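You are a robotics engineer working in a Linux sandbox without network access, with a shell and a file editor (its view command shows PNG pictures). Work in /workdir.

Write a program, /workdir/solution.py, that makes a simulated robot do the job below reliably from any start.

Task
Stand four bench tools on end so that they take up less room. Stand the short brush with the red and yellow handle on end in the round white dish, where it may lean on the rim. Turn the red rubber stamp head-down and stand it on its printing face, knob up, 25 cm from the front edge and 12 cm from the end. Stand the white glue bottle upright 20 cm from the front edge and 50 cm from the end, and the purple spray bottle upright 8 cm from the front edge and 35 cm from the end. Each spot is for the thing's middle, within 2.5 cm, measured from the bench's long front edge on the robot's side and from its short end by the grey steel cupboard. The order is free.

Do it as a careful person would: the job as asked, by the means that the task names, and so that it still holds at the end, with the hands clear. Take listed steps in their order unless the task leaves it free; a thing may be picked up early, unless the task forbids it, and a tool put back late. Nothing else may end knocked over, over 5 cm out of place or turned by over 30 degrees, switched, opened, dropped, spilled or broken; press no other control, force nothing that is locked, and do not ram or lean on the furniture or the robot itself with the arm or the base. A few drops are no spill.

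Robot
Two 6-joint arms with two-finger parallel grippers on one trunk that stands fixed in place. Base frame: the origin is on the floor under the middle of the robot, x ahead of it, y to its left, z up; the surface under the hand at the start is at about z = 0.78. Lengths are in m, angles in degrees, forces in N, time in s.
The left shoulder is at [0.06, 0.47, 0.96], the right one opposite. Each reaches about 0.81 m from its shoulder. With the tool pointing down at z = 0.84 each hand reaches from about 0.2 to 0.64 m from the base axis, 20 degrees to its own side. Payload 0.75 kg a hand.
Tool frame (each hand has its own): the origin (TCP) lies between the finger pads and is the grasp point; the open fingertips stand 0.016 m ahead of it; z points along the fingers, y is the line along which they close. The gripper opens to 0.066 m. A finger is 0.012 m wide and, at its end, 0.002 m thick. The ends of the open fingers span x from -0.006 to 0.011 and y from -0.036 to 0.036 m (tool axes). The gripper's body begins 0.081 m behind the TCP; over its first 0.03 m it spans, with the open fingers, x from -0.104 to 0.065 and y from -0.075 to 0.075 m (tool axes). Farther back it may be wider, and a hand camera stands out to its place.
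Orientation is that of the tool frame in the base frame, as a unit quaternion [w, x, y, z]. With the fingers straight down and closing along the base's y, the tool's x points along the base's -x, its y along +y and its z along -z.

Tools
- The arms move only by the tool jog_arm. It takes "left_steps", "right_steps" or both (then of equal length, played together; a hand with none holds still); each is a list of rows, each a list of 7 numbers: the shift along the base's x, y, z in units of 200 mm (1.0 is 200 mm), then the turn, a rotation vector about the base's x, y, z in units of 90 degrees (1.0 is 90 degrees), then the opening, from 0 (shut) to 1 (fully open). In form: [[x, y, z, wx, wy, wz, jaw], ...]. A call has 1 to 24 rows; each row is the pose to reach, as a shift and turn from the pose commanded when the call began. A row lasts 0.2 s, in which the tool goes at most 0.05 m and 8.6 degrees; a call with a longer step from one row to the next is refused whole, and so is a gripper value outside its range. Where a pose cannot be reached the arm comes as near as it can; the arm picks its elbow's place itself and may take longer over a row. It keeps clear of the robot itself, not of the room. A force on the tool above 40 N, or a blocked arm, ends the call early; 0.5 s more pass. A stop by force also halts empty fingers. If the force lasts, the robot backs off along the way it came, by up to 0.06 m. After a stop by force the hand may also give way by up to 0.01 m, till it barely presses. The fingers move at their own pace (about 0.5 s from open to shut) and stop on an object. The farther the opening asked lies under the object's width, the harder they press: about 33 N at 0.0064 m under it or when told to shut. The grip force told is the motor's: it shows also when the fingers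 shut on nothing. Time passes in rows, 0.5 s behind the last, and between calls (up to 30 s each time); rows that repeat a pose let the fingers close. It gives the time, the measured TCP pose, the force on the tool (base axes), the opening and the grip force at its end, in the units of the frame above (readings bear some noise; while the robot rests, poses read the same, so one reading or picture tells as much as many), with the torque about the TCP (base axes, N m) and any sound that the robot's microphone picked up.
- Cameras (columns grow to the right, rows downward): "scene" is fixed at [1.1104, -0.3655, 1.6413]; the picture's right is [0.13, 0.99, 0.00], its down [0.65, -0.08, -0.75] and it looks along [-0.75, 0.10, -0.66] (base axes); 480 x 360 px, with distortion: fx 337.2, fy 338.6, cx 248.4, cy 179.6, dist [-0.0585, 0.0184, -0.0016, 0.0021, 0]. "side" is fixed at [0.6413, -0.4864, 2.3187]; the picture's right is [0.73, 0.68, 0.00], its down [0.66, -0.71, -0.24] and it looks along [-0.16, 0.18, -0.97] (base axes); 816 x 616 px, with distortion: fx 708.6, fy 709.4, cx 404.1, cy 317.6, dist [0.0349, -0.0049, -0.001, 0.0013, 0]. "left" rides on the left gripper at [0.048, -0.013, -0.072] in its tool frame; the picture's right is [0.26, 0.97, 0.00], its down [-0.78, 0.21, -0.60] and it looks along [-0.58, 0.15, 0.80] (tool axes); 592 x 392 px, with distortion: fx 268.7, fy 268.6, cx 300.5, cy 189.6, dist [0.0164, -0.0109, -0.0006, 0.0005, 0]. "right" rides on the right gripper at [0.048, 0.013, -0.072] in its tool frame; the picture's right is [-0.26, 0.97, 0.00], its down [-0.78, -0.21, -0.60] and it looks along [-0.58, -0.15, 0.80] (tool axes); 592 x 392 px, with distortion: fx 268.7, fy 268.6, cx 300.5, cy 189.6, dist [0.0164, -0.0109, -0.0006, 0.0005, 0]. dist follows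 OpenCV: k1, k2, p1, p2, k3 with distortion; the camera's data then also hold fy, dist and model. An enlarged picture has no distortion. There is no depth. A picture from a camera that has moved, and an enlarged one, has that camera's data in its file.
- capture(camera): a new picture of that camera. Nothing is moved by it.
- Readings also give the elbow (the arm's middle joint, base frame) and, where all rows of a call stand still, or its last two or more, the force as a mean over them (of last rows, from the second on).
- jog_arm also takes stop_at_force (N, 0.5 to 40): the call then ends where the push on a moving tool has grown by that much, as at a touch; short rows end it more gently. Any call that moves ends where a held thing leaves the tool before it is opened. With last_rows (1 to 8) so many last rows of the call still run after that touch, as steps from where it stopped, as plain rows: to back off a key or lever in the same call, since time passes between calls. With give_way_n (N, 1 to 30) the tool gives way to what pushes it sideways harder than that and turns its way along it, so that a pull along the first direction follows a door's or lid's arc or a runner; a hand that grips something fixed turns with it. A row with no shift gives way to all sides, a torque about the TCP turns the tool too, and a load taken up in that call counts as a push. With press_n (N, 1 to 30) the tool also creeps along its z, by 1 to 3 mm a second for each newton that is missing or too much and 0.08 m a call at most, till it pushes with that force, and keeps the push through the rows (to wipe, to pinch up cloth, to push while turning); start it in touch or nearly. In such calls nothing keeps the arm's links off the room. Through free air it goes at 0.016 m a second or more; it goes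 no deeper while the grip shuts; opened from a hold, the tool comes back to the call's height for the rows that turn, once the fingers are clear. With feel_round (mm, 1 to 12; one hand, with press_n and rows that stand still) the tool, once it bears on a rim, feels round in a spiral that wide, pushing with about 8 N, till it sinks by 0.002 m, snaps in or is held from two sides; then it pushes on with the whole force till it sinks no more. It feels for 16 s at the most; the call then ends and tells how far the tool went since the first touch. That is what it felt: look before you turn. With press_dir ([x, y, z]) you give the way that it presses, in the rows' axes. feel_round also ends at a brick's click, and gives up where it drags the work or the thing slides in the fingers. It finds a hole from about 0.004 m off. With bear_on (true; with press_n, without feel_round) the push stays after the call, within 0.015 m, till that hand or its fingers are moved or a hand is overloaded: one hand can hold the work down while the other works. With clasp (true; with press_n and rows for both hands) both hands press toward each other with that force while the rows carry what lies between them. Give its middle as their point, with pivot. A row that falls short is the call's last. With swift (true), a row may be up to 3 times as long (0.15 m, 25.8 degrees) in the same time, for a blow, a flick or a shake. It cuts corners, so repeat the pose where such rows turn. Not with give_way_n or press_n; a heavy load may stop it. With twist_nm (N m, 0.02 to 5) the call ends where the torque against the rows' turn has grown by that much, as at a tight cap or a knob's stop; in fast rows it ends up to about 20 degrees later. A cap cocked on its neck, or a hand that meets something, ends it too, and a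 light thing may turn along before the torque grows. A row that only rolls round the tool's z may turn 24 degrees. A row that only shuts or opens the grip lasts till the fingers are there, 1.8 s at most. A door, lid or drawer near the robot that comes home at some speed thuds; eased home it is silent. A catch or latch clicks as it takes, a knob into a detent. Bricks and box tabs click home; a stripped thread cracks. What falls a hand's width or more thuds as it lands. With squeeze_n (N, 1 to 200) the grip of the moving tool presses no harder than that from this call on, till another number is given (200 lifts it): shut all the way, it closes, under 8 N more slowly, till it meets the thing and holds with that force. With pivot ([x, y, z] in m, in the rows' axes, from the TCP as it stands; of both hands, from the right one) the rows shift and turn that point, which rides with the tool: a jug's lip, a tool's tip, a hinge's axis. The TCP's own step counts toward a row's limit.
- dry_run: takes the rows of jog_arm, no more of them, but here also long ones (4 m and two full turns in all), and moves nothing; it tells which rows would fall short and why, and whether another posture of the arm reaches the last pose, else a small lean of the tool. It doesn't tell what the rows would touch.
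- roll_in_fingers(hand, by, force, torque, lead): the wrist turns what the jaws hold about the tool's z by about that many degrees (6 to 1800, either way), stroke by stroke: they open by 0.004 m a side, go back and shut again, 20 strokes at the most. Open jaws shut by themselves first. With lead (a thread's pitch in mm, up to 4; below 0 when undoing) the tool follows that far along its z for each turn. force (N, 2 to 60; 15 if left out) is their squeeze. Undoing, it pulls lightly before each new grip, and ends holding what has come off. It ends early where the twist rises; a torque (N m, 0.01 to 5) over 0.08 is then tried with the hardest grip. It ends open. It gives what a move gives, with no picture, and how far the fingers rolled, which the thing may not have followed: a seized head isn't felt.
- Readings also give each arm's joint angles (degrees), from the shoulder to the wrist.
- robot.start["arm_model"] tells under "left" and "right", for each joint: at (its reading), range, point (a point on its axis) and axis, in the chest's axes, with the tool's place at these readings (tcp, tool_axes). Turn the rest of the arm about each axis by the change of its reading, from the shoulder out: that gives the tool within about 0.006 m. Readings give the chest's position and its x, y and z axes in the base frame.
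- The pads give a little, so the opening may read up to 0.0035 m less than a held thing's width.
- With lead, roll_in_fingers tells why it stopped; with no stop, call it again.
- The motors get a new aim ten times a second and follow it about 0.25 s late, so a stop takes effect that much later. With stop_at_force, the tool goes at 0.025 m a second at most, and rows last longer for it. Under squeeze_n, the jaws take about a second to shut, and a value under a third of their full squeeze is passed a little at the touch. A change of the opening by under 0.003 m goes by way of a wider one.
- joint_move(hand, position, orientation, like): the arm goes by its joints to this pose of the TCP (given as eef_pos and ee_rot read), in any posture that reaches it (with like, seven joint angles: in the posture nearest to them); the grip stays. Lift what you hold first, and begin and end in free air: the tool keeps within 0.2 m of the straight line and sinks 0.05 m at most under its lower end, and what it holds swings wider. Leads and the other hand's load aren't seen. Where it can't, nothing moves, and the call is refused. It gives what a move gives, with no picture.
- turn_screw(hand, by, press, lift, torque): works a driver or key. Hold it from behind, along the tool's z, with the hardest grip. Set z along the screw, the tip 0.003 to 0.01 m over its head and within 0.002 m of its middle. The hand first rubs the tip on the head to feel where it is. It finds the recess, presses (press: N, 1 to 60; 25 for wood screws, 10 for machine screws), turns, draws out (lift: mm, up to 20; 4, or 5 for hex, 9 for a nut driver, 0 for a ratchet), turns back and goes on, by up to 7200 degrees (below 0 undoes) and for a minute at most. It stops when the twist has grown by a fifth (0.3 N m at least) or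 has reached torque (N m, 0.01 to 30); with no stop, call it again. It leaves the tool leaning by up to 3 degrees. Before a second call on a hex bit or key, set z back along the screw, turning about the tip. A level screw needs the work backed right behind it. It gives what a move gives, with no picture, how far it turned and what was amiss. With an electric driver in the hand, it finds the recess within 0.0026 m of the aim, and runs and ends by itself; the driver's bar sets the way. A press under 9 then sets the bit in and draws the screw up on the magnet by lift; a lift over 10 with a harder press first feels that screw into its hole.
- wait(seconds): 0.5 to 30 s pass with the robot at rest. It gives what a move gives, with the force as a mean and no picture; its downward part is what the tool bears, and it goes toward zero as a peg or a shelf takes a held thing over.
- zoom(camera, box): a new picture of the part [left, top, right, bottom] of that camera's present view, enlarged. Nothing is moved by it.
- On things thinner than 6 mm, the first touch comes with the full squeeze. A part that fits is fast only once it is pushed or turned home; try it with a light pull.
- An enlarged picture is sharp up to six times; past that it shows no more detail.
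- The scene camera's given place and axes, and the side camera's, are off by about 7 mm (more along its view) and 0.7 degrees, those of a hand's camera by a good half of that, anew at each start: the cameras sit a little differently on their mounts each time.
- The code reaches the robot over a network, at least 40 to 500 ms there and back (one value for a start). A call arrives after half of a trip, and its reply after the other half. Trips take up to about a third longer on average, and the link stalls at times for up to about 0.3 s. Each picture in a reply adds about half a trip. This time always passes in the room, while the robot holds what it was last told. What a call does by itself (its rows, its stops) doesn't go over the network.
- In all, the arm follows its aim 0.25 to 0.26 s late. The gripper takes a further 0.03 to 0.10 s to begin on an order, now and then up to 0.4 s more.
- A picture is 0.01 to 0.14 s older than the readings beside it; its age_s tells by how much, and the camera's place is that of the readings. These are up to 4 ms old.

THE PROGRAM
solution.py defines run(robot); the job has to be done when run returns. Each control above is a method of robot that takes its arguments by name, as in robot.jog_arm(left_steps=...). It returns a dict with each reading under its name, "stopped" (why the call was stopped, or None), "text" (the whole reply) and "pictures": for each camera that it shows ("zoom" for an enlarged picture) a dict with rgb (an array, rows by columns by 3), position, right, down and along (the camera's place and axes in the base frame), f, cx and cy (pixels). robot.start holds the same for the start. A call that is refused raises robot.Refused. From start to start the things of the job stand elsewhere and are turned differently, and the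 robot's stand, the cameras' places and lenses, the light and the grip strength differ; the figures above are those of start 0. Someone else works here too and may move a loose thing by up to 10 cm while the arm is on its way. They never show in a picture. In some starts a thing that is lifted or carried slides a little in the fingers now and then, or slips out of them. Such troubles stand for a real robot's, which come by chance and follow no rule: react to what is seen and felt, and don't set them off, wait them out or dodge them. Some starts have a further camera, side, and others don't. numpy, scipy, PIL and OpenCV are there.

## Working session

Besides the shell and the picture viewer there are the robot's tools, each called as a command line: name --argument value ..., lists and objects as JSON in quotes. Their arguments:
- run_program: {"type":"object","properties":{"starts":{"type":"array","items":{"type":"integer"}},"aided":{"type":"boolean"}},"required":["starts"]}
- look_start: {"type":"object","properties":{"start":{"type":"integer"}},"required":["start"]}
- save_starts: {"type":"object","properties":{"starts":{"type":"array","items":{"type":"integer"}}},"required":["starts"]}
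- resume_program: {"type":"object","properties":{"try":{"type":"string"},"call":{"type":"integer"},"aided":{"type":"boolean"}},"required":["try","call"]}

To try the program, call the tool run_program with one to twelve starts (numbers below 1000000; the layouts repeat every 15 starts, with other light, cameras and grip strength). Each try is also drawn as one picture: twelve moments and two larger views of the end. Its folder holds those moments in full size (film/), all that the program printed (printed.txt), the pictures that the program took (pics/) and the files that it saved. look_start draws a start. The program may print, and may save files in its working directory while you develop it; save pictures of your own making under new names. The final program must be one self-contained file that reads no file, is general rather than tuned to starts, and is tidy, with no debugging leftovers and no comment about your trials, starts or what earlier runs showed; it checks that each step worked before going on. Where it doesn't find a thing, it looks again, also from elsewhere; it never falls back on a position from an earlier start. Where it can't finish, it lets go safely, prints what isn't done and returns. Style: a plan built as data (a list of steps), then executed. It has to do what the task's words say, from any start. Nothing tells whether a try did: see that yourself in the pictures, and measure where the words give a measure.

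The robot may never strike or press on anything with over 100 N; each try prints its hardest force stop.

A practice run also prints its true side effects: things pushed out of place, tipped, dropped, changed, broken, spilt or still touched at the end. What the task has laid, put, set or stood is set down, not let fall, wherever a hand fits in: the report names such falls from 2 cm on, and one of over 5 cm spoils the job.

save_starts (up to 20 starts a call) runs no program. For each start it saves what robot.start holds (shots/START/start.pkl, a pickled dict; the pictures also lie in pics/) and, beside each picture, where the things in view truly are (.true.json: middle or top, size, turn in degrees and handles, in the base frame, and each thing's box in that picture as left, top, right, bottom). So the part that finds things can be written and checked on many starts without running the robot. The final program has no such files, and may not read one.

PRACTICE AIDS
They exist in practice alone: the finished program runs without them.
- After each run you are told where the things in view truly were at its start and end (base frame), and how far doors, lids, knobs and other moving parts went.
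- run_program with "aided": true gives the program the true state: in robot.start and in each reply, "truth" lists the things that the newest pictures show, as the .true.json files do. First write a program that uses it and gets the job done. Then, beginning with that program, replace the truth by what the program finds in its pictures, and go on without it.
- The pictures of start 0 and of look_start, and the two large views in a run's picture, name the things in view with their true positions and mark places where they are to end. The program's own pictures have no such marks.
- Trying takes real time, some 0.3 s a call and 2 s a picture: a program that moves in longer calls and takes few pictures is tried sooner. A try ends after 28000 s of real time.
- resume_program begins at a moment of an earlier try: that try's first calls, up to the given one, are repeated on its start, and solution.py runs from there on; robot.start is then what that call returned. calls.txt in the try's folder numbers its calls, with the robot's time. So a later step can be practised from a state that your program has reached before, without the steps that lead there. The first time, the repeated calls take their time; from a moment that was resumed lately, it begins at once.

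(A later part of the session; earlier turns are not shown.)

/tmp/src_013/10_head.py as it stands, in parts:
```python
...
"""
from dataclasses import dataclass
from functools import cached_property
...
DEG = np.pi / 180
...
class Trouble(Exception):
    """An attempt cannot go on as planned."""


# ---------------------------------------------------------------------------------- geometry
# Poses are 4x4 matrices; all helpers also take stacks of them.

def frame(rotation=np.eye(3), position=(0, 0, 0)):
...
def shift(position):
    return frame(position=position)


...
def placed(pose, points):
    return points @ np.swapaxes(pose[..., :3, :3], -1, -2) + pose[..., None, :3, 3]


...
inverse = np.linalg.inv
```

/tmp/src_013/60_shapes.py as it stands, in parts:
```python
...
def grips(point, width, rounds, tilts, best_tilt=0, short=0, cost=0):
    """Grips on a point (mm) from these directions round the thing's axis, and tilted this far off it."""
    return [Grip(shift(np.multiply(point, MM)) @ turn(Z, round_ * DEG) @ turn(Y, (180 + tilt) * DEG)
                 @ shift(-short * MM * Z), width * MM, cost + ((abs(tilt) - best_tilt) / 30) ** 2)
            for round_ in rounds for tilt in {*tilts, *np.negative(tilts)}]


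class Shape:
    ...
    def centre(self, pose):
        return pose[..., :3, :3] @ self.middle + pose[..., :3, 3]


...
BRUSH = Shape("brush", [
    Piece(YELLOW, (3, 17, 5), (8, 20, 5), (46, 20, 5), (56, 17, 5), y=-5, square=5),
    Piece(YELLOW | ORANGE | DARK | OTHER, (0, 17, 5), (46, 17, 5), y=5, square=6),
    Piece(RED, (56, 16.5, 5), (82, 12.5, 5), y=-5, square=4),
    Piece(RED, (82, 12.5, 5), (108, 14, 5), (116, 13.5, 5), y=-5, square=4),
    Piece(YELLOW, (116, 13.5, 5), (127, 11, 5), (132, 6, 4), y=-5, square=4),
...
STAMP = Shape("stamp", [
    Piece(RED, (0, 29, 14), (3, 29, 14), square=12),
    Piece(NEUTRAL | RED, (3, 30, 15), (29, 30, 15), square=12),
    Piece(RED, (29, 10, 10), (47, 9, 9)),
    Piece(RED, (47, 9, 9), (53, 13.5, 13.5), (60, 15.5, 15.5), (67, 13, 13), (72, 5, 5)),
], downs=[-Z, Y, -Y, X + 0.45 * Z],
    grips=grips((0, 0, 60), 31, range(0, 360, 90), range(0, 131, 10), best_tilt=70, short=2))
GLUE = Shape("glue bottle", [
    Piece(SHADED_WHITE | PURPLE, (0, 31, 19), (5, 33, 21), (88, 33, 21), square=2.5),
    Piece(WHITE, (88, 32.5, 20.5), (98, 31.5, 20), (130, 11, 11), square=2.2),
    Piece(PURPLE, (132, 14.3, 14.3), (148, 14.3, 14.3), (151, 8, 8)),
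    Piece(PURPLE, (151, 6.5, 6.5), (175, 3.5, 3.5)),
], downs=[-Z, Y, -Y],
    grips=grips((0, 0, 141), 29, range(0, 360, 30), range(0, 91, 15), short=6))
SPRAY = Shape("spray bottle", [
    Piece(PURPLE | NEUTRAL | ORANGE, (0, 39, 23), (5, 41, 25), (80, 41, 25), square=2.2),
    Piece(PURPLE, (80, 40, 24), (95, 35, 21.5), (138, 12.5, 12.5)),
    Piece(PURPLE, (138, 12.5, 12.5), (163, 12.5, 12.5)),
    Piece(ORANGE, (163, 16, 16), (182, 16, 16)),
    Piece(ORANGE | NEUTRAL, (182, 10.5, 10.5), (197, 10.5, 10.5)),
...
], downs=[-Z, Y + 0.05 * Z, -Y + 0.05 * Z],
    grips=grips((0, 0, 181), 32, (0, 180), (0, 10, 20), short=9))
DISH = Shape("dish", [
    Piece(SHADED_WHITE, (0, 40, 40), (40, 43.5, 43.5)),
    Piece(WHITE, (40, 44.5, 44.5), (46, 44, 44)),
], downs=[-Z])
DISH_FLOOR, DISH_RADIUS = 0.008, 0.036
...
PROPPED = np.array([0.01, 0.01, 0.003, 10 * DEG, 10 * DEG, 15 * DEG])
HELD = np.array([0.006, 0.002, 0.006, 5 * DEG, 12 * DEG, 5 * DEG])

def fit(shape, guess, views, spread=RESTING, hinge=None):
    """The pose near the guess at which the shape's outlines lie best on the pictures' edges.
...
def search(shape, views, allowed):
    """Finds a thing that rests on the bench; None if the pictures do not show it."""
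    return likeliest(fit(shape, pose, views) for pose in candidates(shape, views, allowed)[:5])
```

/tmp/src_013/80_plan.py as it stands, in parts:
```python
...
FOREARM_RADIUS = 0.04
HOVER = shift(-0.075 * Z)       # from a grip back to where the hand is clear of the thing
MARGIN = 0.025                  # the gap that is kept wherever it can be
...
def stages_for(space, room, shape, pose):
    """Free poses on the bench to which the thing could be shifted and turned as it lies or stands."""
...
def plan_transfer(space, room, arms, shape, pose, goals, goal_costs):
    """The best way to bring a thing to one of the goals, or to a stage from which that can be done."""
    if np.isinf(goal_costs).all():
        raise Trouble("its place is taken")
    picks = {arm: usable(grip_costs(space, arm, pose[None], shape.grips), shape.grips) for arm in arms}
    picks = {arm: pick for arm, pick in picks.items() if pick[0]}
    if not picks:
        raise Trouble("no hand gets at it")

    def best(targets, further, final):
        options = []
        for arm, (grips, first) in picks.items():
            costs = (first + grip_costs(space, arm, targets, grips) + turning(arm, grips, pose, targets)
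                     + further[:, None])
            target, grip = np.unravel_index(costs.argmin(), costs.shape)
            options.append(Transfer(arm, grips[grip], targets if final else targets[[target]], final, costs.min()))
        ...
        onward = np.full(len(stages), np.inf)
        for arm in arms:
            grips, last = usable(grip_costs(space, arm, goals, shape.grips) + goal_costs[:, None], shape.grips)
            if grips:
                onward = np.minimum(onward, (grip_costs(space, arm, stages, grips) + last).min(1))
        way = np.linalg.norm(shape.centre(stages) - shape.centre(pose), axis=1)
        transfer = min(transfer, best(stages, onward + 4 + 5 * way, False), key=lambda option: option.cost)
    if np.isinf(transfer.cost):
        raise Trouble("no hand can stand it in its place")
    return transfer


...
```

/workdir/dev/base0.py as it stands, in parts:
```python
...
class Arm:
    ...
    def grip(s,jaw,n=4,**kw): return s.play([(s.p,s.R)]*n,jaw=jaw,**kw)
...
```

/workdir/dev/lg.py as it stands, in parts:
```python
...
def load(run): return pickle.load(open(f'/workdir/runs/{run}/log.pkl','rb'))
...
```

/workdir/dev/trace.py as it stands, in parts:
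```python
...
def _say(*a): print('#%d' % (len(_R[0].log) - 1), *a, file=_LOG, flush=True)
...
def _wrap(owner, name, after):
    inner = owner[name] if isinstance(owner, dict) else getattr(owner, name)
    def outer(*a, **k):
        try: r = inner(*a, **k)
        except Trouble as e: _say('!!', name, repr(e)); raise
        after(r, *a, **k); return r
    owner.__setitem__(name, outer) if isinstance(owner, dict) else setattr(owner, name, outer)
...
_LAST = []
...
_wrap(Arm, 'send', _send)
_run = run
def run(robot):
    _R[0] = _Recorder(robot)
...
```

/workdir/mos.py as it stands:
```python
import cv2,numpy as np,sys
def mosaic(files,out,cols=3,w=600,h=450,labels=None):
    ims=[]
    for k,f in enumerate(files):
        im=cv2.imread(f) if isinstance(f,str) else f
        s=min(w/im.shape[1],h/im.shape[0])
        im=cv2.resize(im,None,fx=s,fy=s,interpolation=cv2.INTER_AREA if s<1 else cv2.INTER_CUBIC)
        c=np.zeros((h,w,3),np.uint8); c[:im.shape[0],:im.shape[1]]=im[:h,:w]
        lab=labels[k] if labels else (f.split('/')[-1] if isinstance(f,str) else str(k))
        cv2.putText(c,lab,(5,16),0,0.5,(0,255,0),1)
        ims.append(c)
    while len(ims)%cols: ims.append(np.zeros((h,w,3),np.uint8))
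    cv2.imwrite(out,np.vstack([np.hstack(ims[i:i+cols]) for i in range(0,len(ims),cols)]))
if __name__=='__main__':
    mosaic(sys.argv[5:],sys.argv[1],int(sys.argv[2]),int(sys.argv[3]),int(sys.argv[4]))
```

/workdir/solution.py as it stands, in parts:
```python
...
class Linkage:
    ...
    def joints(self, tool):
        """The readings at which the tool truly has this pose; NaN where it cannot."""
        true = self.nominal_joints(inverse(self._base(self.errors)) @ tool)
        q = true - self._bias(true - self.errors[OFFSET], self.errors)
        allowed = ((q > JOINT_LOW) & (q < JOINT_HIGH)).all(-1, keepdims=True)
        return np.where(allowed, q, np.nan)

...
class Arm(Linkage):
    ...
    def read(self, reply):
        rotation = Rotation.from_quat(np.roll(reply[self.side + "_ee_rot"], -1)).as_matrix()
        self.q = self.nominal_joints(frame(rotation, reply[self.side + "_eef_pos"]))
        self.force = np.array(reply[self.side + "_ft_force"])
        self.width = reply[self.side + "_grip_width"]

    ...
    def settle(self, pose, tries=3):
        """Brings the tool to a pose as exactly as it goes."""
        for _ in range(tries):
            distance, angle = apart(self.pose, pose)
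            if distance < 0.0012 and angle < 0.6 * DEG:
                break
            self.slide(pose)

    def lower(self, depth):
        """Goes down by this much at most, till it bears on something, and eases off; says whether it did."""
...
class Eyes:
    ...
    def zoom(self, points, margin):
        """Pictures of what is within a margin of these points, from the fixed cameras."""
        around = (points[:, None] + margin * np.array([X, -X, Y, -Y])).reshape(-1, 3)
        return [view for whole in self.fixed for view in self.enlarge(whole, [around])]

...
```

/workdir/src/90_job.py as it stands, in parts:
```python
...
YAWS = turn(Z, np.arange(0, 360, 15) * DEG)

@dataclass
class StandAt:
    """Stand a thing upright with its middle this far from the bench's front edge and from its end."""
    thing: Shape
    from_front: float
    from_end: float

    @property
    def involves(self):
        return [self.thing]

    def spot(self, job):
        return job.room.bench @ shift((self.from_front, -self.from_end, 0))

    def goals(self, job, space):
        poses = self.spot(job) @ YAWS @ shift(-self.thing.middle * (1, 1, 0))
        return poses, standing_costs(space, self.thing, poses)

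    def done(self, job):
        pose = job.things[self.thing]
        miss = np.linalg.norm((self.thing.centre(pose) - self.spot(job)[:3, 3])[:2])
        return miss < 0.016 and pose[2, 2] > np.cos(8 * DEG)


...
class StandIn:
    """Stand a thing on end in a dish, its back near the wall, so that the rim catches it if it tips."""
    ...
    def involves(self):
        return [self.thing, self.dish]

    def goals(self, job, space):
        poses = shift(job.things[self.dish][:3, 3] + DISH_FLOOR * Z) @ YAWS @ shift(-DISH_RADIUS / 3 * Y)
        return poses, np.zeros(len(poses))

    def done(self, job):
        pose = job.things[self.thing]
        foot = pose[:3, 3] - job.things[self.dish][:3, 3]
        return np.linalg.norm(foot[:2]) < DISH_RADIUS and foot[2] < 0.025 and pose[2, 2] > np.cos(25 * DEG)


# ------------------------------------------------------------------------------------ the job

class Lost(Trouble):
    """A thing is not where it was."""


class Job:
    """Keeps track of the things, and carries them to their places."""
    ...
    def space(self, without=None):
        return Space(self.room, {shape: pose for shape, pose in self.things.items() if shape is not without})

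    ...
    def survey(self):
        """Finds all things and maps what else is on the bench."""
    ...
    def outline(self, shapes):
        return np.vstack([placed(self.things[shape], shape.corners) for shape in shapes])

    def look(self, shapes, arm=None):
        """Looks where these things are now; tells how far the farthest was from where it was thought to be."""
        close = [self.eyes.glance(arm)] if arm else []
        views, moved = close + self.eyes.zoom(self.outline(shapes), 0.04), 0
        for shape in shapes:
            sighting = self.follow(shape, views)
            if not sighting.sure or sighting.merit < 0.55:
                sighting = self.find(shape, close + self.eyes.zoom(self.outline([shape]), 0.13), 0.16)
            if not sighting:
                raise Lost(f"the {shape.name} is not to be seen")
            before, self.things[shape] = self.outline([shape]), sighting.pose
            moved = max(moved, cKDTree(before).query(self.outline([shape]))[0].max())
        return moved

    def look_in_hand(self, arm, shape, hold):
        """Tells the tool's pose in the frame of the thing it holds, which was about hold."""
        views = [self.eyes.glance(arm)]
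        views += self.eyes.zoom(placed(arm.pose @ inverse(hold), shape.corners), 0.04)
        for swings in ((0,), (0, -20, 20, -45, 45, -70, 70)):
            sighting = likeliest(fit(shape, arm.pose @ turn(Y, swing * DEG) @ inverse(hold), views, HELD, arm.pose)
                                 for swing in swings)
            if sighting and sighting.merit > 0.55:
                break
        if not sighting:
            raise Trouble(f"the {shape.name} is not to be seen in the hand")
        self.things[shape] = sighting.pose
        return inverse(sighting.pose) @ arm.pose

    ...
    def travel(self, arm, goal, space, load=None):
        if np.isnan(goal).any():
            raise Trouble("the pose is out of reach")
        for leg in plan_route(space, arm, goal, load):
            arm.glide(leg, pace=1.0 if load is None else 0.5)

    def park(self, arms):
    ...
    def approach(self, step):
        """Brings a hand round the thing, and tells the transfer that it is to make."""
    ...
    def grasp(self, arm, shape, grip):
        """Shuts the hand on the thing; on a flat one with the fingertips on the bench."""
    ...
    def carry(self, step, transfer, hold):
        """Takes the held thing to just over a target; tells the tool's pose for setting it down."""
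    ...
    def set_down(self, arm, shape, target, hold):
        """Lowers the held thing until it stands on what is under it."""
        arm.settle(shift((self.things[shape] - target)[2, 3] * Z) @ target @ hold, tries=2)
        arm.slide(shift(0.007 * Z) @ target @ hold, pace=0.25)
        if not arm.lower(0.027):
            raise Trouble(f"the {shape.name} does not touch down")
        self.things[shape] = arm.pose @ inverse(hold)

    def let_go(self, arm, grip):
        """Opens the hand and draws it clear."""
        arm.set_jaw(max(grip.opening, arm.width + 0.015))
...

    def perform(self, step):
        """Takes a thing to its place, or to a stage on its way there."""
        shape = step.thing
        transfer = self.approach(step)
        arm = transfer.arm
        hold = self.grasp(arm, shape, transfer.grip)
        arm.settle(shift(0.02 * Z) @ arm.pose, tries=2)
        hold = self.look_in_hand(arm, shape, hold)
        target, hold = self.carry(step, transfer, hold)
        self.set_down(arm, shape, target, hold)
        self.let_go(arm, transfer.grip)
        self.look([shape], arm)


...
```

run_program --starts '[0]' --aided true

```text
start 0: the program ran to its end; ended at 389 s after 258 calls; force stops 0; side effects: none; picture: runs/013_start0/film.png
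truly, at the start (base frame, m): suede brush middle [0.285, -0.028, 0.79], turned 98.0 degrees; dip dish top [0.413, -0.041, 0.788], turned -18.0 degrees; shoe cleaner spray middle [0.298, 0.197, 0.892], turned 0.0 degrees; bench end top [0.37, 0.11, 0.78], turned -90.0 degrees; pre-inked stamp middle [0.516, 0.121, 0.795], turned -91.0 degrees; glue bottle middle [0.321, -0.323, 0.867], turned -21.0 degrees; packing strip top [0.34, -0.47, 0.78], turned -90.0 degrees; shoe cleaner spray trigger middle [0.267, 0.197, 0.96], turned to -0.0 degrees (shut 0.0, open 20.0); solid toe form middle [0.326, 0.12, 0.796], turned -90.0 degrees; short end of the ankle strap middle [0.511, -0.179, 0.866]; short end of the ankle strap middle [0.512, -0.267, 0.866]; dipping dish middle [0.413, -0.041, 0.803], turned -18.0 degrees; ankle strap middle [0.548, -0.212, 0.843]; ankle strap middle [0.544, -0.303, 0.841]; silver left shoe ankle chain middle [0.569, -0.219, 0.827], turned to 0.0 degrees (shut -70.0, open 70.0); parcel scale tare button middle [0.514, -0.07, 0.799], slid to -0.0 (shut 0.0, open 0.002)
truly, at the end (base frame, m): suede brush middle [0.427, -0.036, 0.854], turned -18.0 degrees; dip dish top [0.413, -0.041, 0.788], turned -18.0 degrees; shoe cleaner spray middle [0.289, -0.003, 0.892], turned 49.0 degrees; bench end top [0.37, 0.11, 0.78], turned -90.0 degrees; pre-inked stamp middle [0.453, 0.228, 0.816], turned -75.0 degrees; glue bottle middle [0.404, -0.154, 0.867], turned 18.0 degrees; packing strip top [0.34, -0.47, 0.78], turned -90.0 degrees
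truly, parts that move: shoe cleaner spray trigger turns from 0 (shut) to 20 (open) degrees: -0 at the start, -0 to -0 on the way, -0 at the end; silver left shoe ankle chain turns from -70 (shut) to 70 (open) degrees: 0 at the start, 0 to 0 on the way, 0 at the end; parcel scale tare button slides from 0 (shut) to 2 (open) mm: -0 at the start, -0 to -0 on the way, -0 at the end; silver right shoe ankle chain turns from -70 (shut) to 70 (open) degrees: 0 at the start, 0 to 0 on the way, 0 at the end; blower switch turns from -12 (shut) to 12 (open) degrees: -12 at the start, -12 to -12 on the way, -12 at the end; blower head turns from -30 (shut) to 25 (open) degrees: -0 at the start, -0 to -0 on the way, -0 at the end; heat dial turns from -45 (shut) to 45 (open) degrees: -45 at the start, -45 to -45 on the way, -45 at the end; blower fan turns from 0 (shut) to 360 (open) degrees: 0 at the start, 0 to 0 on the way, 0 at the end
```

```bash
cd /workdir; cat runs/013_start0/trace.txt | tail -n +6 | cut -c1-220
```

```text
#44 PLAN brush right final cost 0.8 at [0,5,99] tilt 75
#47   travel right [55,20,103,15,45,132] off [1,2,-5]
#48   glance match 24/51 [0,0,-1] [-1,0,0]
#50   follow brush e177 s0.85 b0.04 c[284,-29,790] tilt 90 | err [-1,-1,0] true tilt 0 foot 0
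#50   look moved 0
#52   glance match 23/44 [0,0,0] [0,0,0]
#54   follow brush e183 s0.85 b0.04 c[284,-29,790] tilt 90 | err [-1,-1,0] true tilt 0 foot 0
#54   look moved 0
#59   lower True 3.6/4 2.7/5 99.3/4 99.1/11 99.3/-2 tip 1.9
#60   grasp w26.1 off [3,1,-1]
#63   glance match 11/22 [0,0,0] [0,0,0]
#65   in hand e160 s0.77 b0.04 change [-1,0,0] [0,0,0] c[286,-29,811] tilt 90 | err [-1,-1,-1] true tilt 0 foot 22 w26.1
#70   travel right [70,41,79,-77,76,120] off [2,0,0]
#71   glance no match of 10
#73   in hand e245 s0.93 b0.01 change [-2,0,-2] [0,1,0] c[428,-45,914] tilt 1 | err [0,-1,1] true tilt 92 foot 66 w25.7
#74   glance no match of 8
#76   follow dish e70 s0.77 b0.01 c[412,-41,803] tilt 0 | err [-1,0,0] true tilt 0 foot 0
#76   look moved 1
#86   lower True 88.4/6 86.1/3 84.0/4 80.2/5 79.8/6 79.6/8 79.5/10 79.8/-2 tip 103.5
#86   set down off [1,6,0] [0,-1,1]
#89   glance no match of 20
#91   follow brush e211 s0.79 b0.11 c[426,-38,854] tilt 1 | err [-1,-2,0] true tilt 90 foot 8
#91   look moved 4
#91 PLAN glue bottle right final cost 0.4 at [0,0,147] tilt 0
#94   travel right [29,-12,114,2,75,-73] off [-1,-1,0]
#95   glance match 81/130 [0,0,0] [0,-1,0]
#97   follow glue bottle e98 s0.88 b0.00 c[318,-324,868] tilt 0 | err [-3,-1,1] true tilt 0 foot 0
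#97   look moved 5
#99   glance match 75/113 [0,0,0] [-1,0,0]
#101   follow glue bottle e84 s0.86 b0.01 c[319,-324,868] tilt 0 | err [-2,-1,1] true tilt 0 foot 0
#101   look moved 2
#104   grasp w28.7 off [2,0,0]
#107   glance match 38/74 [0,0,0] [0,0,0]
#109   in hand e54 s0.78 b0.01 change [0,0,2] [-1,1,0] c[321,-323,889] tilt 2 | err [-2,-1,1] true tilt 0 foot 20 w28.7
#111   travel right [44,23,81,0,75,-88] off [-1,0,0]
#112   glance match 41/53 [0,0,0] [0,0,0]
#114   in hand e87 s0.92 b0.00 change [0,0,-5] [0,1,1] c[399,-151,878] tilt 0 | err [-2,0,2] true tilt 2 foot 7 w28.6
#120   lower True 36.0/-1 35.1/-1 33.7/2 33.7/5 33.3/-7 tip 138.1
#120   set down off [1,0,3] [0,0,0]
#123   glance match 62/83 [0,0,0] [0,0,0]
#125   follow glue bottle e129 s0.97 b0.00 c[402,-155,868] tilt 0 | err [-2,-1,1] true tilt 0 foot 0
#125   look moved 7
#125 PLAN spray bottle left final cost 0.4 at [0,0,190] tilt 0
#127   travel right [-20,-30,90,0,100,0] off [-4,4,3]
#132   travel left [46,1,92,4,87,-130] off [-1,2,1]
#133   glance match 59/73 [0,-1,1] [1,-1,0]
#135   follow spray bottle e312 s0.63 b0.04 c[299,198,893] tilt 0 | err [1,1,1] true tilt 0 foot 0
#137   follow spray bottle e305 s0.62 b0.04 c[299,198,893] tilt 0 | err [1,1,1] true tilt 0 foot 0
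#137   find spray bottle e311 s0.63 b0.04 c[299,198,893] tilt 0 | err [1,1,1] true tilt 0 foot 0
#137   look moved 3
#139   glance match 40/53 [0,0,0] [0,0,0]
#141   follow spray bottle e251 s0.56 b0.03 c[299,198,893] tilt 0 | err [1,1,1] true tilt 0 foot 0
#143   follow spray bottle e242 s0.54 b0.03 c[299,198,893] tilt 0 | err [1,1,1] true tilt 0 foot 0
#143   find spray bottle e246 s0.55 b0.03 c[299,198,893] tilt 0 | err [1,1,1] true tilt 0 foot 0
#143   look moved 1
#146   grasp w32.6 off [-1,1,-3]
#149   glance match 39/53 [0,0,0] [0,0,0]
#151   in hand e230 s0.60 b0.02 change [4,0,-1] [1,-1,3] c[298,197,911] tilt 1 | err [0,-1,0] true tilt 0 foot 19 w32.6
#154   travel left [62,33,55,4,93,-73] off [0,-1,-8]
#155   glance match 27/37 [1,-1,0] [1,1,-1]
#157   in hand e321 s0.69 b0.03 change [-1,0,1] [-1,1,-9] c[281,2,901] tilt 2 | err [-1,1,2] true tilt 1 foot 5 w32.6
#163   lower True 86.1/-5 84.4/2 84.0/12 84.1/-2 tip 186.6
#163   set down off [6,-6,10] [-1,-1,0]
#166   glance match 43/81 [0,0,0] [-1,0,0]
#168   follow spray bottle e351 s0.68 b0.04 c[290,-4,896] tilt 1 | err [1,-1,4] true tilt 0 foot 0
#168   look moved 10
#168 PLAN stamp left stage cost 8.7 at [0,-2,60] tilt 100
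#173   travel left [37,47,54,-3,72,42] off [0,-2,2]
#174   glance match 13/29 [1,1,0] [-1,0,1]
#176   follow stamp e134 s0.72 b0.01 c[519,120,795] tilt 90 | err [3,-1,0] true tilt 90 foot 0
#176   look moved 1
#178   glance match 9/18 [0,0,-1] [0,-1,0]
#180   follow stamp e119 s0.68 b0.01 c[517,121,795] tilt 90 | err [1,0,0] true tilt 90 foot 0
#180   look moved 2
#187   lower True 6.0/5 2.6/4 98.8/4 98.5/6 98.4/11 98.3/14 99.8/0 tip 3.7
#188   grasp w26.4 off [-2,-2,-1]
#191   glance no match of 10
#193   in hand e89 s0.58 b0.01 change [-1,1,-2] [-1,-2,-2] c[519,120,817] tilt 92 | err [1,0,0] true tilt 90 foot 22 w26.4
#196   travel left [42,47,65,-9,73,112] off [1,-3,4]
#197   glance match 10/15 [1,0,0] [0,0,0]
#199   in hand e121 s0.78 b0.02 change [0,1,0] [1,2,-1] c[461,116,814] tilt 89 | err [0,0,-1] true tilt 88 foot 19 w26.4
#211   lower True 14.8/4 10.6/4 8.1/5 4.9/5 1.4/5 99.9/7 99.2/8 99.1/10 99.0/13 0.5/-1 tip 5.2
#211   set down off [5,-4,1] [-1,-1,0]
#214   glance match 21/37 [-1,0,0] [0,-1,-1]
#216   follow stamp e160 s0.80 b0.02 c[466,114,795] tilt 90 | err [2,-1,0] true tilt 90 foot 0
#216   look moved 4
#216 PLAN stamp left final cost 1.6 at [0,-2,61] tilt 70
#218   travel left [27,42,65,24,76,83] off [0,1,0]
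#219   glance match 18/41 [0,0,0] [1,0,0]
#221   follow stamp e186 s0.86 b0.02 c[466,114,795] tilt 90 | err [2,-1,0] true tilt 90 foot 0
#221   look moved 0
#223   glance match 7/30 [0,0,0] [-1,0,-1]
#225   follow stamp e175 s0.82 b0.03 c[466,114,795] tilt 90 | err [2,-1,0] true tilt 90 foot 0
#225   look moved 0
#231   lower True 9.4/5 7.3/4 4.5/5 2.3/7 2.3/11 2.3/-2 tip 2.1
#232   grasp w25.8 off [0,0,1]
#235   glance no match of 13
#237   in hand e151 s0.79 b0.02 change [0,0,0] [0,0,0] c[465,114,816] tilt 90 | err [1,-1,0] true tilt 90 foot 20 w25.8
#241   travel left [52,31,119,-96,62,153] off [0,-1,2]
#242   glance no match of 1
#244   in hand e107 s0.69 b0.07 change [1,0,-2] [1,0,-1] c[454,229,833] tilt 1 | err [2,0,2] true tilt 0 foot 15 w25.8
#251   lower True 44.9/6 41.7/5 40.2/9 39.8/10 39.4/12 39.4/-1 tip 56.9
#251   set down off [3,-1,2] [1,-1,0]
#254   glance no match of 4
#256   follow stamp e120 s0.78 b0.02 c[455,228,816] tilt 0 | err [2,0,0] true tilt 0 foot 0
#256   look moved 3
#258   travel left [-20,-30,90,0,100,0] off [-3,-3,1]
```

View /workdir/runs/013_start0/film.png

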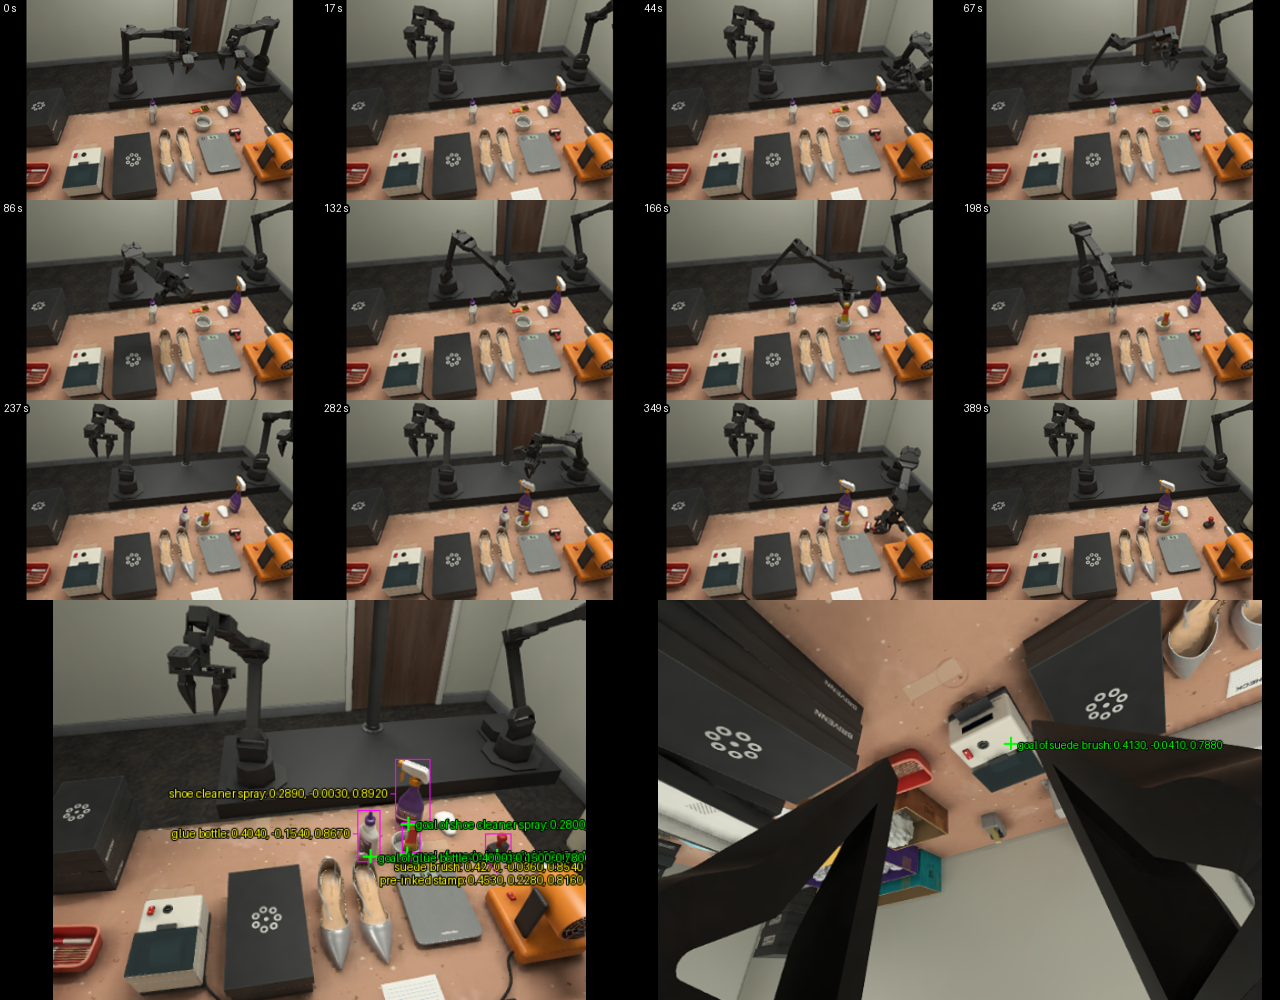

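```bash
cd /workdir; ls runs | tail -3; ls runs/013_start0/pics/*.png | wc -l; du -sh runs; df -h . | tail -1; cp -r src /tmp/src_013
```

```text
011_start0
012_start0
013_start0
102
392M	runs
/dev/vda        252G  2.1G   80G   3% /
```

```bash
cd /workdir; cat > dev/rows.py <<'E'
import pickle,sys
d=pickle.load(open(f'/workdir/runs/{sys.argv[1]}/rec.pkl','rb')); s=sys.argv[2]; name=sys.argv[5] if len(sys.argv)>5 else None
for i in range(int(sys.argv[3]),min(int(sys.argv[4])+1,len(d['log']))):
    n,kw,r=d['log'][i]
    if n=='jog_arm' and s+'_steps' in kw: print(i,len(kw[s+'_steps']),r['t'],r[s+'_eef_pos'],r[s+'_ft_force'],r[s+'_grip_width'],r[s+'_finger_force'],r['stopped'] or '')
    elif name:
        for t in r.get('truth') or []:
            if name in t['name'] and 'tilt' in t: print(i,n,kw.get('camera'),t['centre'],t['yaw'],t['tilt'],t['foot_top_z']); break
E
python3 dev/rows.py 013_start0 left 144 168 spray;python3 dev/rows.py 013_start0 right 102 125 glue; python3 - <<'E'
import glob
from mos import mosaic
f=sorted(glob.glob('/workdir/runs/013_start0/pics/*.png'),key=lambda f:int(f.split('/')[-1].split('_')[0]))
import pickle
d=pickle.load(open('/workdir/runs/013_start0/rec.pkl','rb')); calls=[i for i,(n,kw,r) in enumerate(d['log']) if n in('zoom','capture')]
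m=dict(zip(calls,[x for x in f if '/000_' not in x]))
k=[71,72,89,90,149,150,155,156,191,197,242,243]
mosaic([m[i] for i in k],'/workdir/v/a.png',4,440,310,[str(i) for i in k])
E
```

```text
144 4 250.8 [0.3047, 0.201, 0.9704] [1.4, -1.2, 5.9] 0.0538 0.1 
145 3 252.1 [0.3016, 0.1996, 0.9737] [11.0, -9.6, 2.4] 0.0538 0.1 
146 3 253.5 [0.3014, 0.1995, 0.9737] [9.2, -8.0, 2.5] 0.0326 33.5 
147 4 255.0 [0.3013, 0.2011, 0.9877] [3.2, -2.8, -13.3] 0.0327 32.7 
148 2 256.0 [0.3025, 0.1995, 0.9935] [2.7, -3.3, -11.2] 0.0326 33.0 
149 capture left [0.298, 0.198, 0.911] -3.0 0 [0.798, 1.023]
150 zoom scene [0.298, 0.198, 0.911] -3.0 0 [0.799, 1.023]
151 zoom side [0.298, 0.198, 0.911] -3.0 0 [0.799, 1.023]
152 18 262.0 [0.288, 0.0267, 1.0478] [-12.8, 24.0, -16.4] 0.0326 33.5 
153 4 263.4 [0.2894, 0.0125, 1.0444] [-12.1, 24.1, -16.3] 0.0326 32.7 
154 6 265.4 [0.2889, 0.0101, 0.9838] [15.3, -27.9, -0.2] 0.0326 33.6 
155 capture left [0.282, 0.001, 0.899] 37.0 1 [0.785, 1.012]
156 zoom scene [0.282, 0.001, 0.899] 37.0 1 [0.785, 1.012]
157 zoom side [0.282, 0.001, 0.899] 37.0 1 [0.785, 1.012]
158 6 268.1 [0.2875, 0.0115, 0.9854] [13.5, -24.0, 0.2] 0.0239 32.9 
159 3 269.3 [0.2854, 0.011, 0.9848] [-6.3, 10.7, -8.7] 0.024 33.1 
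160 3 270.5 [0.2886, 0.0105, 0.9861] [-5.1, 8.2, -4.7] 0.024 32.7 
161 2 271.6 [0.289, 0.0095, 0.9844] [2.7, -5.2, 1.8] 0.024 33.4 
162 2 272.6 [0.2897, 0.0084, 0.984] [9.1, -16.3, 12.5] 0.0239 33.0 
163 2 273.6 [0.2897, 0.0085, 0.9841] [2.6, -4.3, -2.5] 0.0239 33.1 
164 3 275.0 [0.2897, 0.0084, 0.9843] [2.0, -4.1, -1.7] 0.0541 0.0 
165 13 278.3 [0.2884, 0.0117, 1.0654] [-12.2, 24.2, -13.7] 0.0541 0.0 
166 capture left [0.289, -0.003, 0.892] 49.0 0 [0.78, 1.005]
167 zoom scene [0.289, -0.003, 0.892] 49.0 0 [0.78, 1.005]
168 zoom side [0.289, -0.003, 0.892] 49.0 0 [0.78, 1.005]
102 4 197.4 [0.32, -0.32, 0.9277] [1.5, 0.9, 6.7] 0.0506 0.1 
103 2 198.4 [0.3193, -0.3214, 0.9268] [0.5, 1.8, 3.4] 0.0506 0.0 
104 3 199.9 [0.319, -0.3215, 0.9265] [4.1, 1.4, 8.8] 0.0287 32.9 
105 4 201.3 [0.3168, -0.3223, 0.946] [0.7, -0.9, -12.7] 0.0287 32.7 
106 2 202.3 [0.3199, -0.3207, 0.9466] [-9.1, -5.8, -4.9] 0.0287 33.0 
107 capture right [0.322, -0.322, 0.888] -21.0 0 [0.8, 0.975]
108 zoom scene [0.323, -0.322, 0.888] -21.0 0 [0.8, 0.976]
109 zoom side [0.323, -0.322, 0.888] -21.0 0 [0.8, 0.976]
110 18 208.8 [0.3986, -0.1462, 0.9407] [-13.0, -13.9, -6.3] 0.0286 32.6 
111 1 209.6 [0.3987, -0.146, 0.9407] [-11.4, -11.5, -4.5] 0.0286 33.2 
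112 capture right [0.4, -0.151, 0.875] 19.0 2 [0.787, 0.964]
113 zoom scene [0.401, -0.151, 0.876] 19.0 2 [0.787, 0.964]
114 zoom side [0.401, -0.151, 0.876] 19.0 2 [0.787, 0.964]
115 2 211.6 [0.3993, -0.146, 0.9403] [-13.8, -14.8, -5.5] 0.0286 32.5 
116 4 213.0 [0.3997, -0.1465, 0.936] [14.9, 14.2, -1.4] 0.0286 33.4 
117 2 214.0 [0.4, -0.1466, 0.9351] [13.7, 12.2, -0.7] 0.0286 32.7 
118 2 215.1 [0.4001, -0.1465, 0.9337] [14.6, 13.0, 2.4] 0.0286 33.4 
119 2 216.1 [0.4, -0.1466, 0.9337] [14.0, 11.5, 4.7] 0.0286 32.7 
120 2 217.1 [0.3991, -0.1469, 0.9333] [-4.4, -2.7, -6.7] 0.0286 33.2 
121 3 218.6 [0.3998, -0.1465, 0.9338] [-1.6, -0.1, -4.1] 0.0508 0.1 
122 12 221.6 [0.3963, -0.1447, 1.0097] [0.6, -0.9, -9.4] 0.0508 0.1 
123 capture right [0.404, -0.154, 0.867] 18.0 0 [0.78, 0.955]
124 zoom scene [0.404, -0.154, 0.867] 18.0 0 [0.78, 0.955]
125 zoom side [0.404, -0.154, 0.867] 18.0 0 [0.78, 0.955]
```

View /workdir/v/a.png

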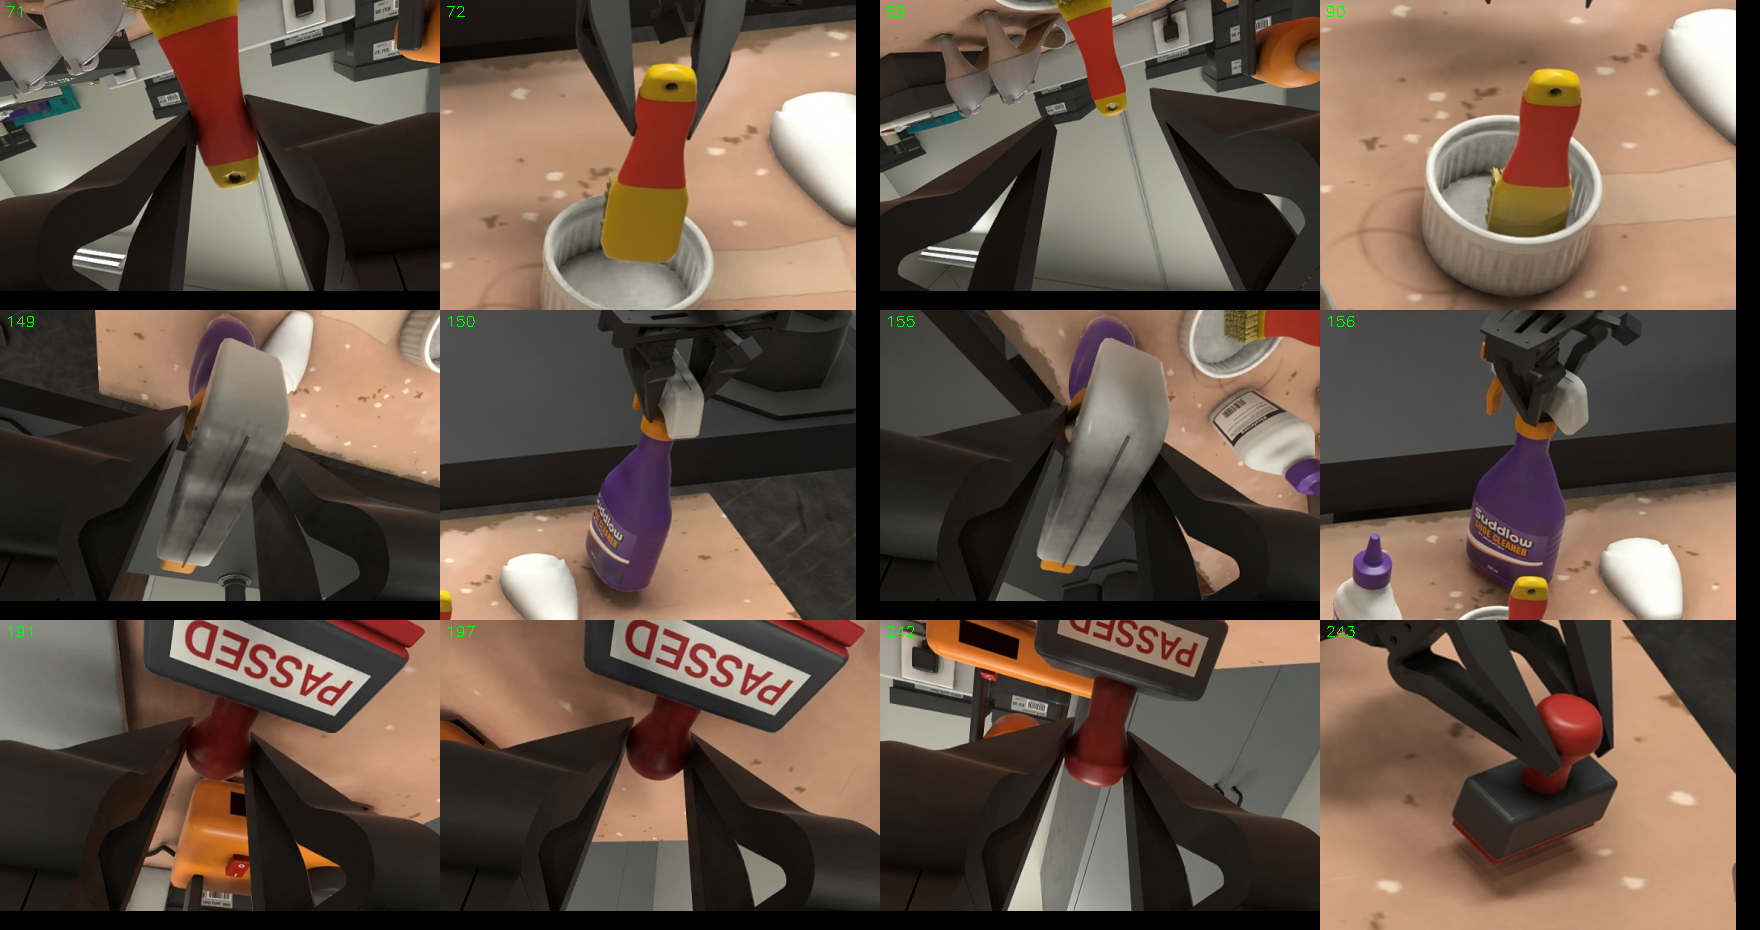

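```bash
cd /workdir; python3 - <<'E'
s=open('src/60_shapes.py').read()
s=s.replace("grips((0, 0, 181), 32, (0, 180), (0, 10, 20), short=9)","grips((0, 0, 172), 31, (0, 180), (0, 10, 20), short=6)")
s=s.replace("grips((0, 0, 141), 29, range(0, 360, 30), range(0, 91, 15), short=6)","grips((0, 0, 140), 29, range(0, 360, 30), range(0, 91, 15), short=4)")
s=s.replace("grips((0, 0, 60), 31,","grips((0, 0, 60), 28,")
open('src/60_shapes.py','w').write(s)

s=open('src/80_plan.py').read()
s=s.replace('''        raise Trouble("its place is taken")''','''        raise Blocked("its place is taken")''').replace('raise Trouble("no hand gets at it")','raise Blocked("no hand gets at it")').replace('raise Trouble("no hand can stand it in its place")','raise Blocked("no hand can stand it in its place")')
s=s.replace("HOVER = shift(-0.075 * Z)  ","HOVER = shift(-0.085 * Z)  ")
open('src/80_plan.py','w').write(s)
s=open('src/10_head.py').read()
s=s.replace('''    """An attempt cannot go on as planned."""
''','''    """An attempt cannot go on as planned."""


class Blocked(Trouble):
    """A step cannot be planned as things stand."""
''')
open('src/10_head.py','w').write(s)

s=open('src/90_job.py').read()
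s=s.replace('''class Lost(Trouble):
    """A thing is not where it was."""


''','')
s=s.replace("raise Lost(","raise Trouble(")
s=s.replace('''# ------------------------------------------------------------------------------------ the job
''','''@dataclass
class MoveAside:
    """Shift a thing to a free spot, away from all things and from where they are to go."""
    thing: Shape
    away_from: np.ndarray

    @property
    def involves(self):
        return [self.thing]

    def goals(self, job, space):
        poses = stages_for(space, job.room, self.thing, job.things[self.thing])
        return poses, 0.5 / (0.01 + cKDTree(self.away_from[:, :2]).query(self.thing.centre(poses)[:, :2])[0])


# ------------------------------------------------------------------------------------ the job
''')
s=s.replace('''        return [self.thing, self.dish]

    def goals(self, job, space):
        poses = shift(job.things[self.dish][:3, 3] + DISH_FLOOR * Z) @ YAWS @ shift(-DISH_RADIUS / 3 * Y)
''','''        return [self.thing, self.dish]

    def spot(self, job):
        return shift(job.things[self.dish][:3, 3] + DISH_FLOOR * Z)

    def goals(self, job, space):
        poses = self.spot(job) @ YAWS @ shift(-DISH_RADIUS / 3 * Y)
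''')
s=s.replace("sighting.merit < 0.55:","sighting.merit < 0.45:").replace("sighting.merit > 0.55:","sighting.merit > 0.45:")
s=s.replace('''    def look_in_hand(''','''    def review(self):
        """Checks from afar that no thing has gone from its place; surveys anew if one has."""
        if len(self.things) == len(self.shapes):
            views = self.eyes.zoom(self.outline(self.shapes), 0.02)
            if all(fit(shape, pose, views, FIXED).bare < 0.3 for shape, pose in self.things.items()):
                return
        self.survey()

    def look_in_hand(''')
s=s.replace('''        self.things[shape] = arm.pose @ inverse(hold)

    def let_go''','''        self.things[shape] = arm.pose @ inverse(hold)
        self.things[shape][2, 3] = target[2, 3]

    def let_go''')
a=s.index("    def perform(self, step):")
s=s[:a]+'''    def give_up(self, arm, shape, grip, tool):
        """Frees the hand after a trouble: what it still holds goes back to where the tool took it."""
        if arm.width > 0.005:
            self.things[shape] = arm.pose @ inverse(tool) @ self.things[shape]
            with suppress(Trouble):
                load = placed(inverse(grip.tool), shape.corners[::5])
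                self.travel(arm, arm.joints(shift(0.025 * Z) @ tool), self.space(without=shape), load)
            arm.lower(0.25)
        self.let_go(arm, grip)

    def perform(self, step):
        """Takes a thing to its place, or to a stage on its way there."""
        shape = step.thing
        transfer = self.approach(step)
        arm = transfer.arm
        hold = self.grasp(arm, shape, transfer.grip)
        taken_at = arm.pose
        try:
            arm.settle(shift(0.02 * Z) @ taken_at, tries=2)
            hold = self.look_in_hand(arm, shape, hold)
            target, hold = self.carry(step, transfer, hold)
            self.set_down(arm, shape, target, hold)
        except Trouble:
            self.give_up(arm, shape, transfer.grip, taken_at)
            raise
        self.let_go(arm, transfer.grip)
        self.look([shape], arm)

    def open_steps(self, plan):
        return [step for step in plan if not (set(step.involves) <= set(self.things) and step.done(self))]

    def advance(self, plan):
        """Makes the first transfer that can be made: for an open step, or else to clear the way for one."""
        steps = [step for step in self.open_steps(plan) if set(step.involves) <= set(self.things)]
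        if not steps:
            raise Trouble("what is left cannot be found")
        spots = np.array([step.spot(self)[:3, 3] for step in steps])
        centres = {shape: shape.centre(pose) for shape, pose in self.things.items()}
        wanted = cKDTree([spots[0], centres[steps[0].thing]])
        nearby = sorted((shape for shape in centres if shape.grips and shape is not steps[0].thing),
                        key=lambda shape: wanted.query(centres[shape])[0])
        for step in steps + [MoveAside(shape, np.vstack([spots, *centres.values()])) for shape in nearby]:
            with suppress(Blocked):
                return self.perform(step)
        raise Trouble("no hand gets at what is left")


PLAN = [
    StandIn(BRUSH, DISH),
    StandAt(GLUE, from_front=0.20, from_end=0.50),
    StandAt(SPRAY, from_front=0.08, from_end=0.35),
    StandAt(STAMP, from_front=0.25, from_end=0.12),
]
TRANSFERS, SETBACKS = 16, 6     # how many of each the job may take


def run(robot):
    job = Job(robot, [shape for step in PLAN for shape in step.involves])
    setbacks = 0
    for _ in range(TRANSFERS):
        try:
            job.review()
            if not job.open_steps(PLAN):
                job.park(job.arms)
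                job.review()
                if not job.open_steps(PLAN):
                    break
            job.advance(PLAN)
        except Trouble as trouble:
            print("Setback:", trouble)
            setbacks += 1
            if setbacks == SETBACKS:
                break
    with suppress(Trouble):
        job.park(job.arms)
    for step in job.open_steps(PLAN):
        print(f"Not done: the {step.thing.name} does not stand in its place.")
'''
s=s.replace('''            self.things[shape] = arm.pose @ inverse(tool) @ self.things[shape]
''','')
open('src/90_job.py','w').write(s)
s=open('src/10_head.py').read()
s=s.replace("from dataclasses","from contextlib import suppress\nfrom dataclasses")
open('src/10_head.py','w').write(s)
s=open('src/60_shapes.py').read()
s=s.replace("HELD = np.array(","FIXED = np.array([0.002, 0.002, 0.001, DEG, DEG, DEG])\nHELD = np.array(")
open('src/60_shapes.py','w').write(s)
s=open('dev/trace.py').read()
s=s.replace("_run = run\n","""_wrap(Job, 'review', lambda r, j: _say('review bare', ' '.join('%.2f/%.2f' % (x.bare, x.share) for x in _LAST[-5:])))
_wrap(Job, 'give_up', lambda r, j, *a: _say('GAVE UP'))
_wrap(Job, 'perform', lambda r, j, *a: None)
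_run = run
""")
open('dev/trace.py','w').write(s)
E
cat > dev/summ.py <<'E'
"""python3 dev/summ.py RUN... : the notable lines of the traces, and what moved by itself"""
import sys,glob,re,pickle,numpy as np
for pat in sys.argv[1:]:
  for run in sorted(glob.glob(f'/workdir/runs/{pat}*')):
    L=open(run+'/trace.txt').read().split('\n'); out=[]
    for l in L:
        m=re.search(r'look moved (\d+)',l); h=re.search(r'change \[(.*?)\] \[(.*?)\]',l); s=re.search(r'follow.* s([\d.]+) b([\d.]+)',l); o=re.search(r'set down off \[(.*?)\] \[(.*?)\]',l)
        if 'PLAN' in l: out.append('\n  '+re.sub(r'PLAN (\w{4})\w*( bottle)? (\w)\w+ (\w)\w+ cost',r'\1 \3\4',l))
        elif ('!!' in l or 'GAVE' in l or 'TEXT' in l or 'Error' in l or 'lower False' in l or ('find' in l and out) or (m and int(m[1])>9) or (s and float(s[1])-2*float(s[2])<0.45)
              or (h and (max(abs(np.array(eval(h[1]))))>5 or max(abs(np.array(eval(h[2]))))>6)) or (o and (max(abs(np.array(eval(o[1]))))>7 or max(abs(np.array(eval(o[2]))))>4))): out.append('\n      '+re.sub(r'\s+',' ',l)[:170])
    print(run.split('/')[-1],L[-2].split()[0] if len(L)>1 else '',''.join(out))
E
python3 dev/mk.py 99 dev/rec.py dev/trace.py; python3 -m py_compile solution.py
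```

```text
(no output)
```

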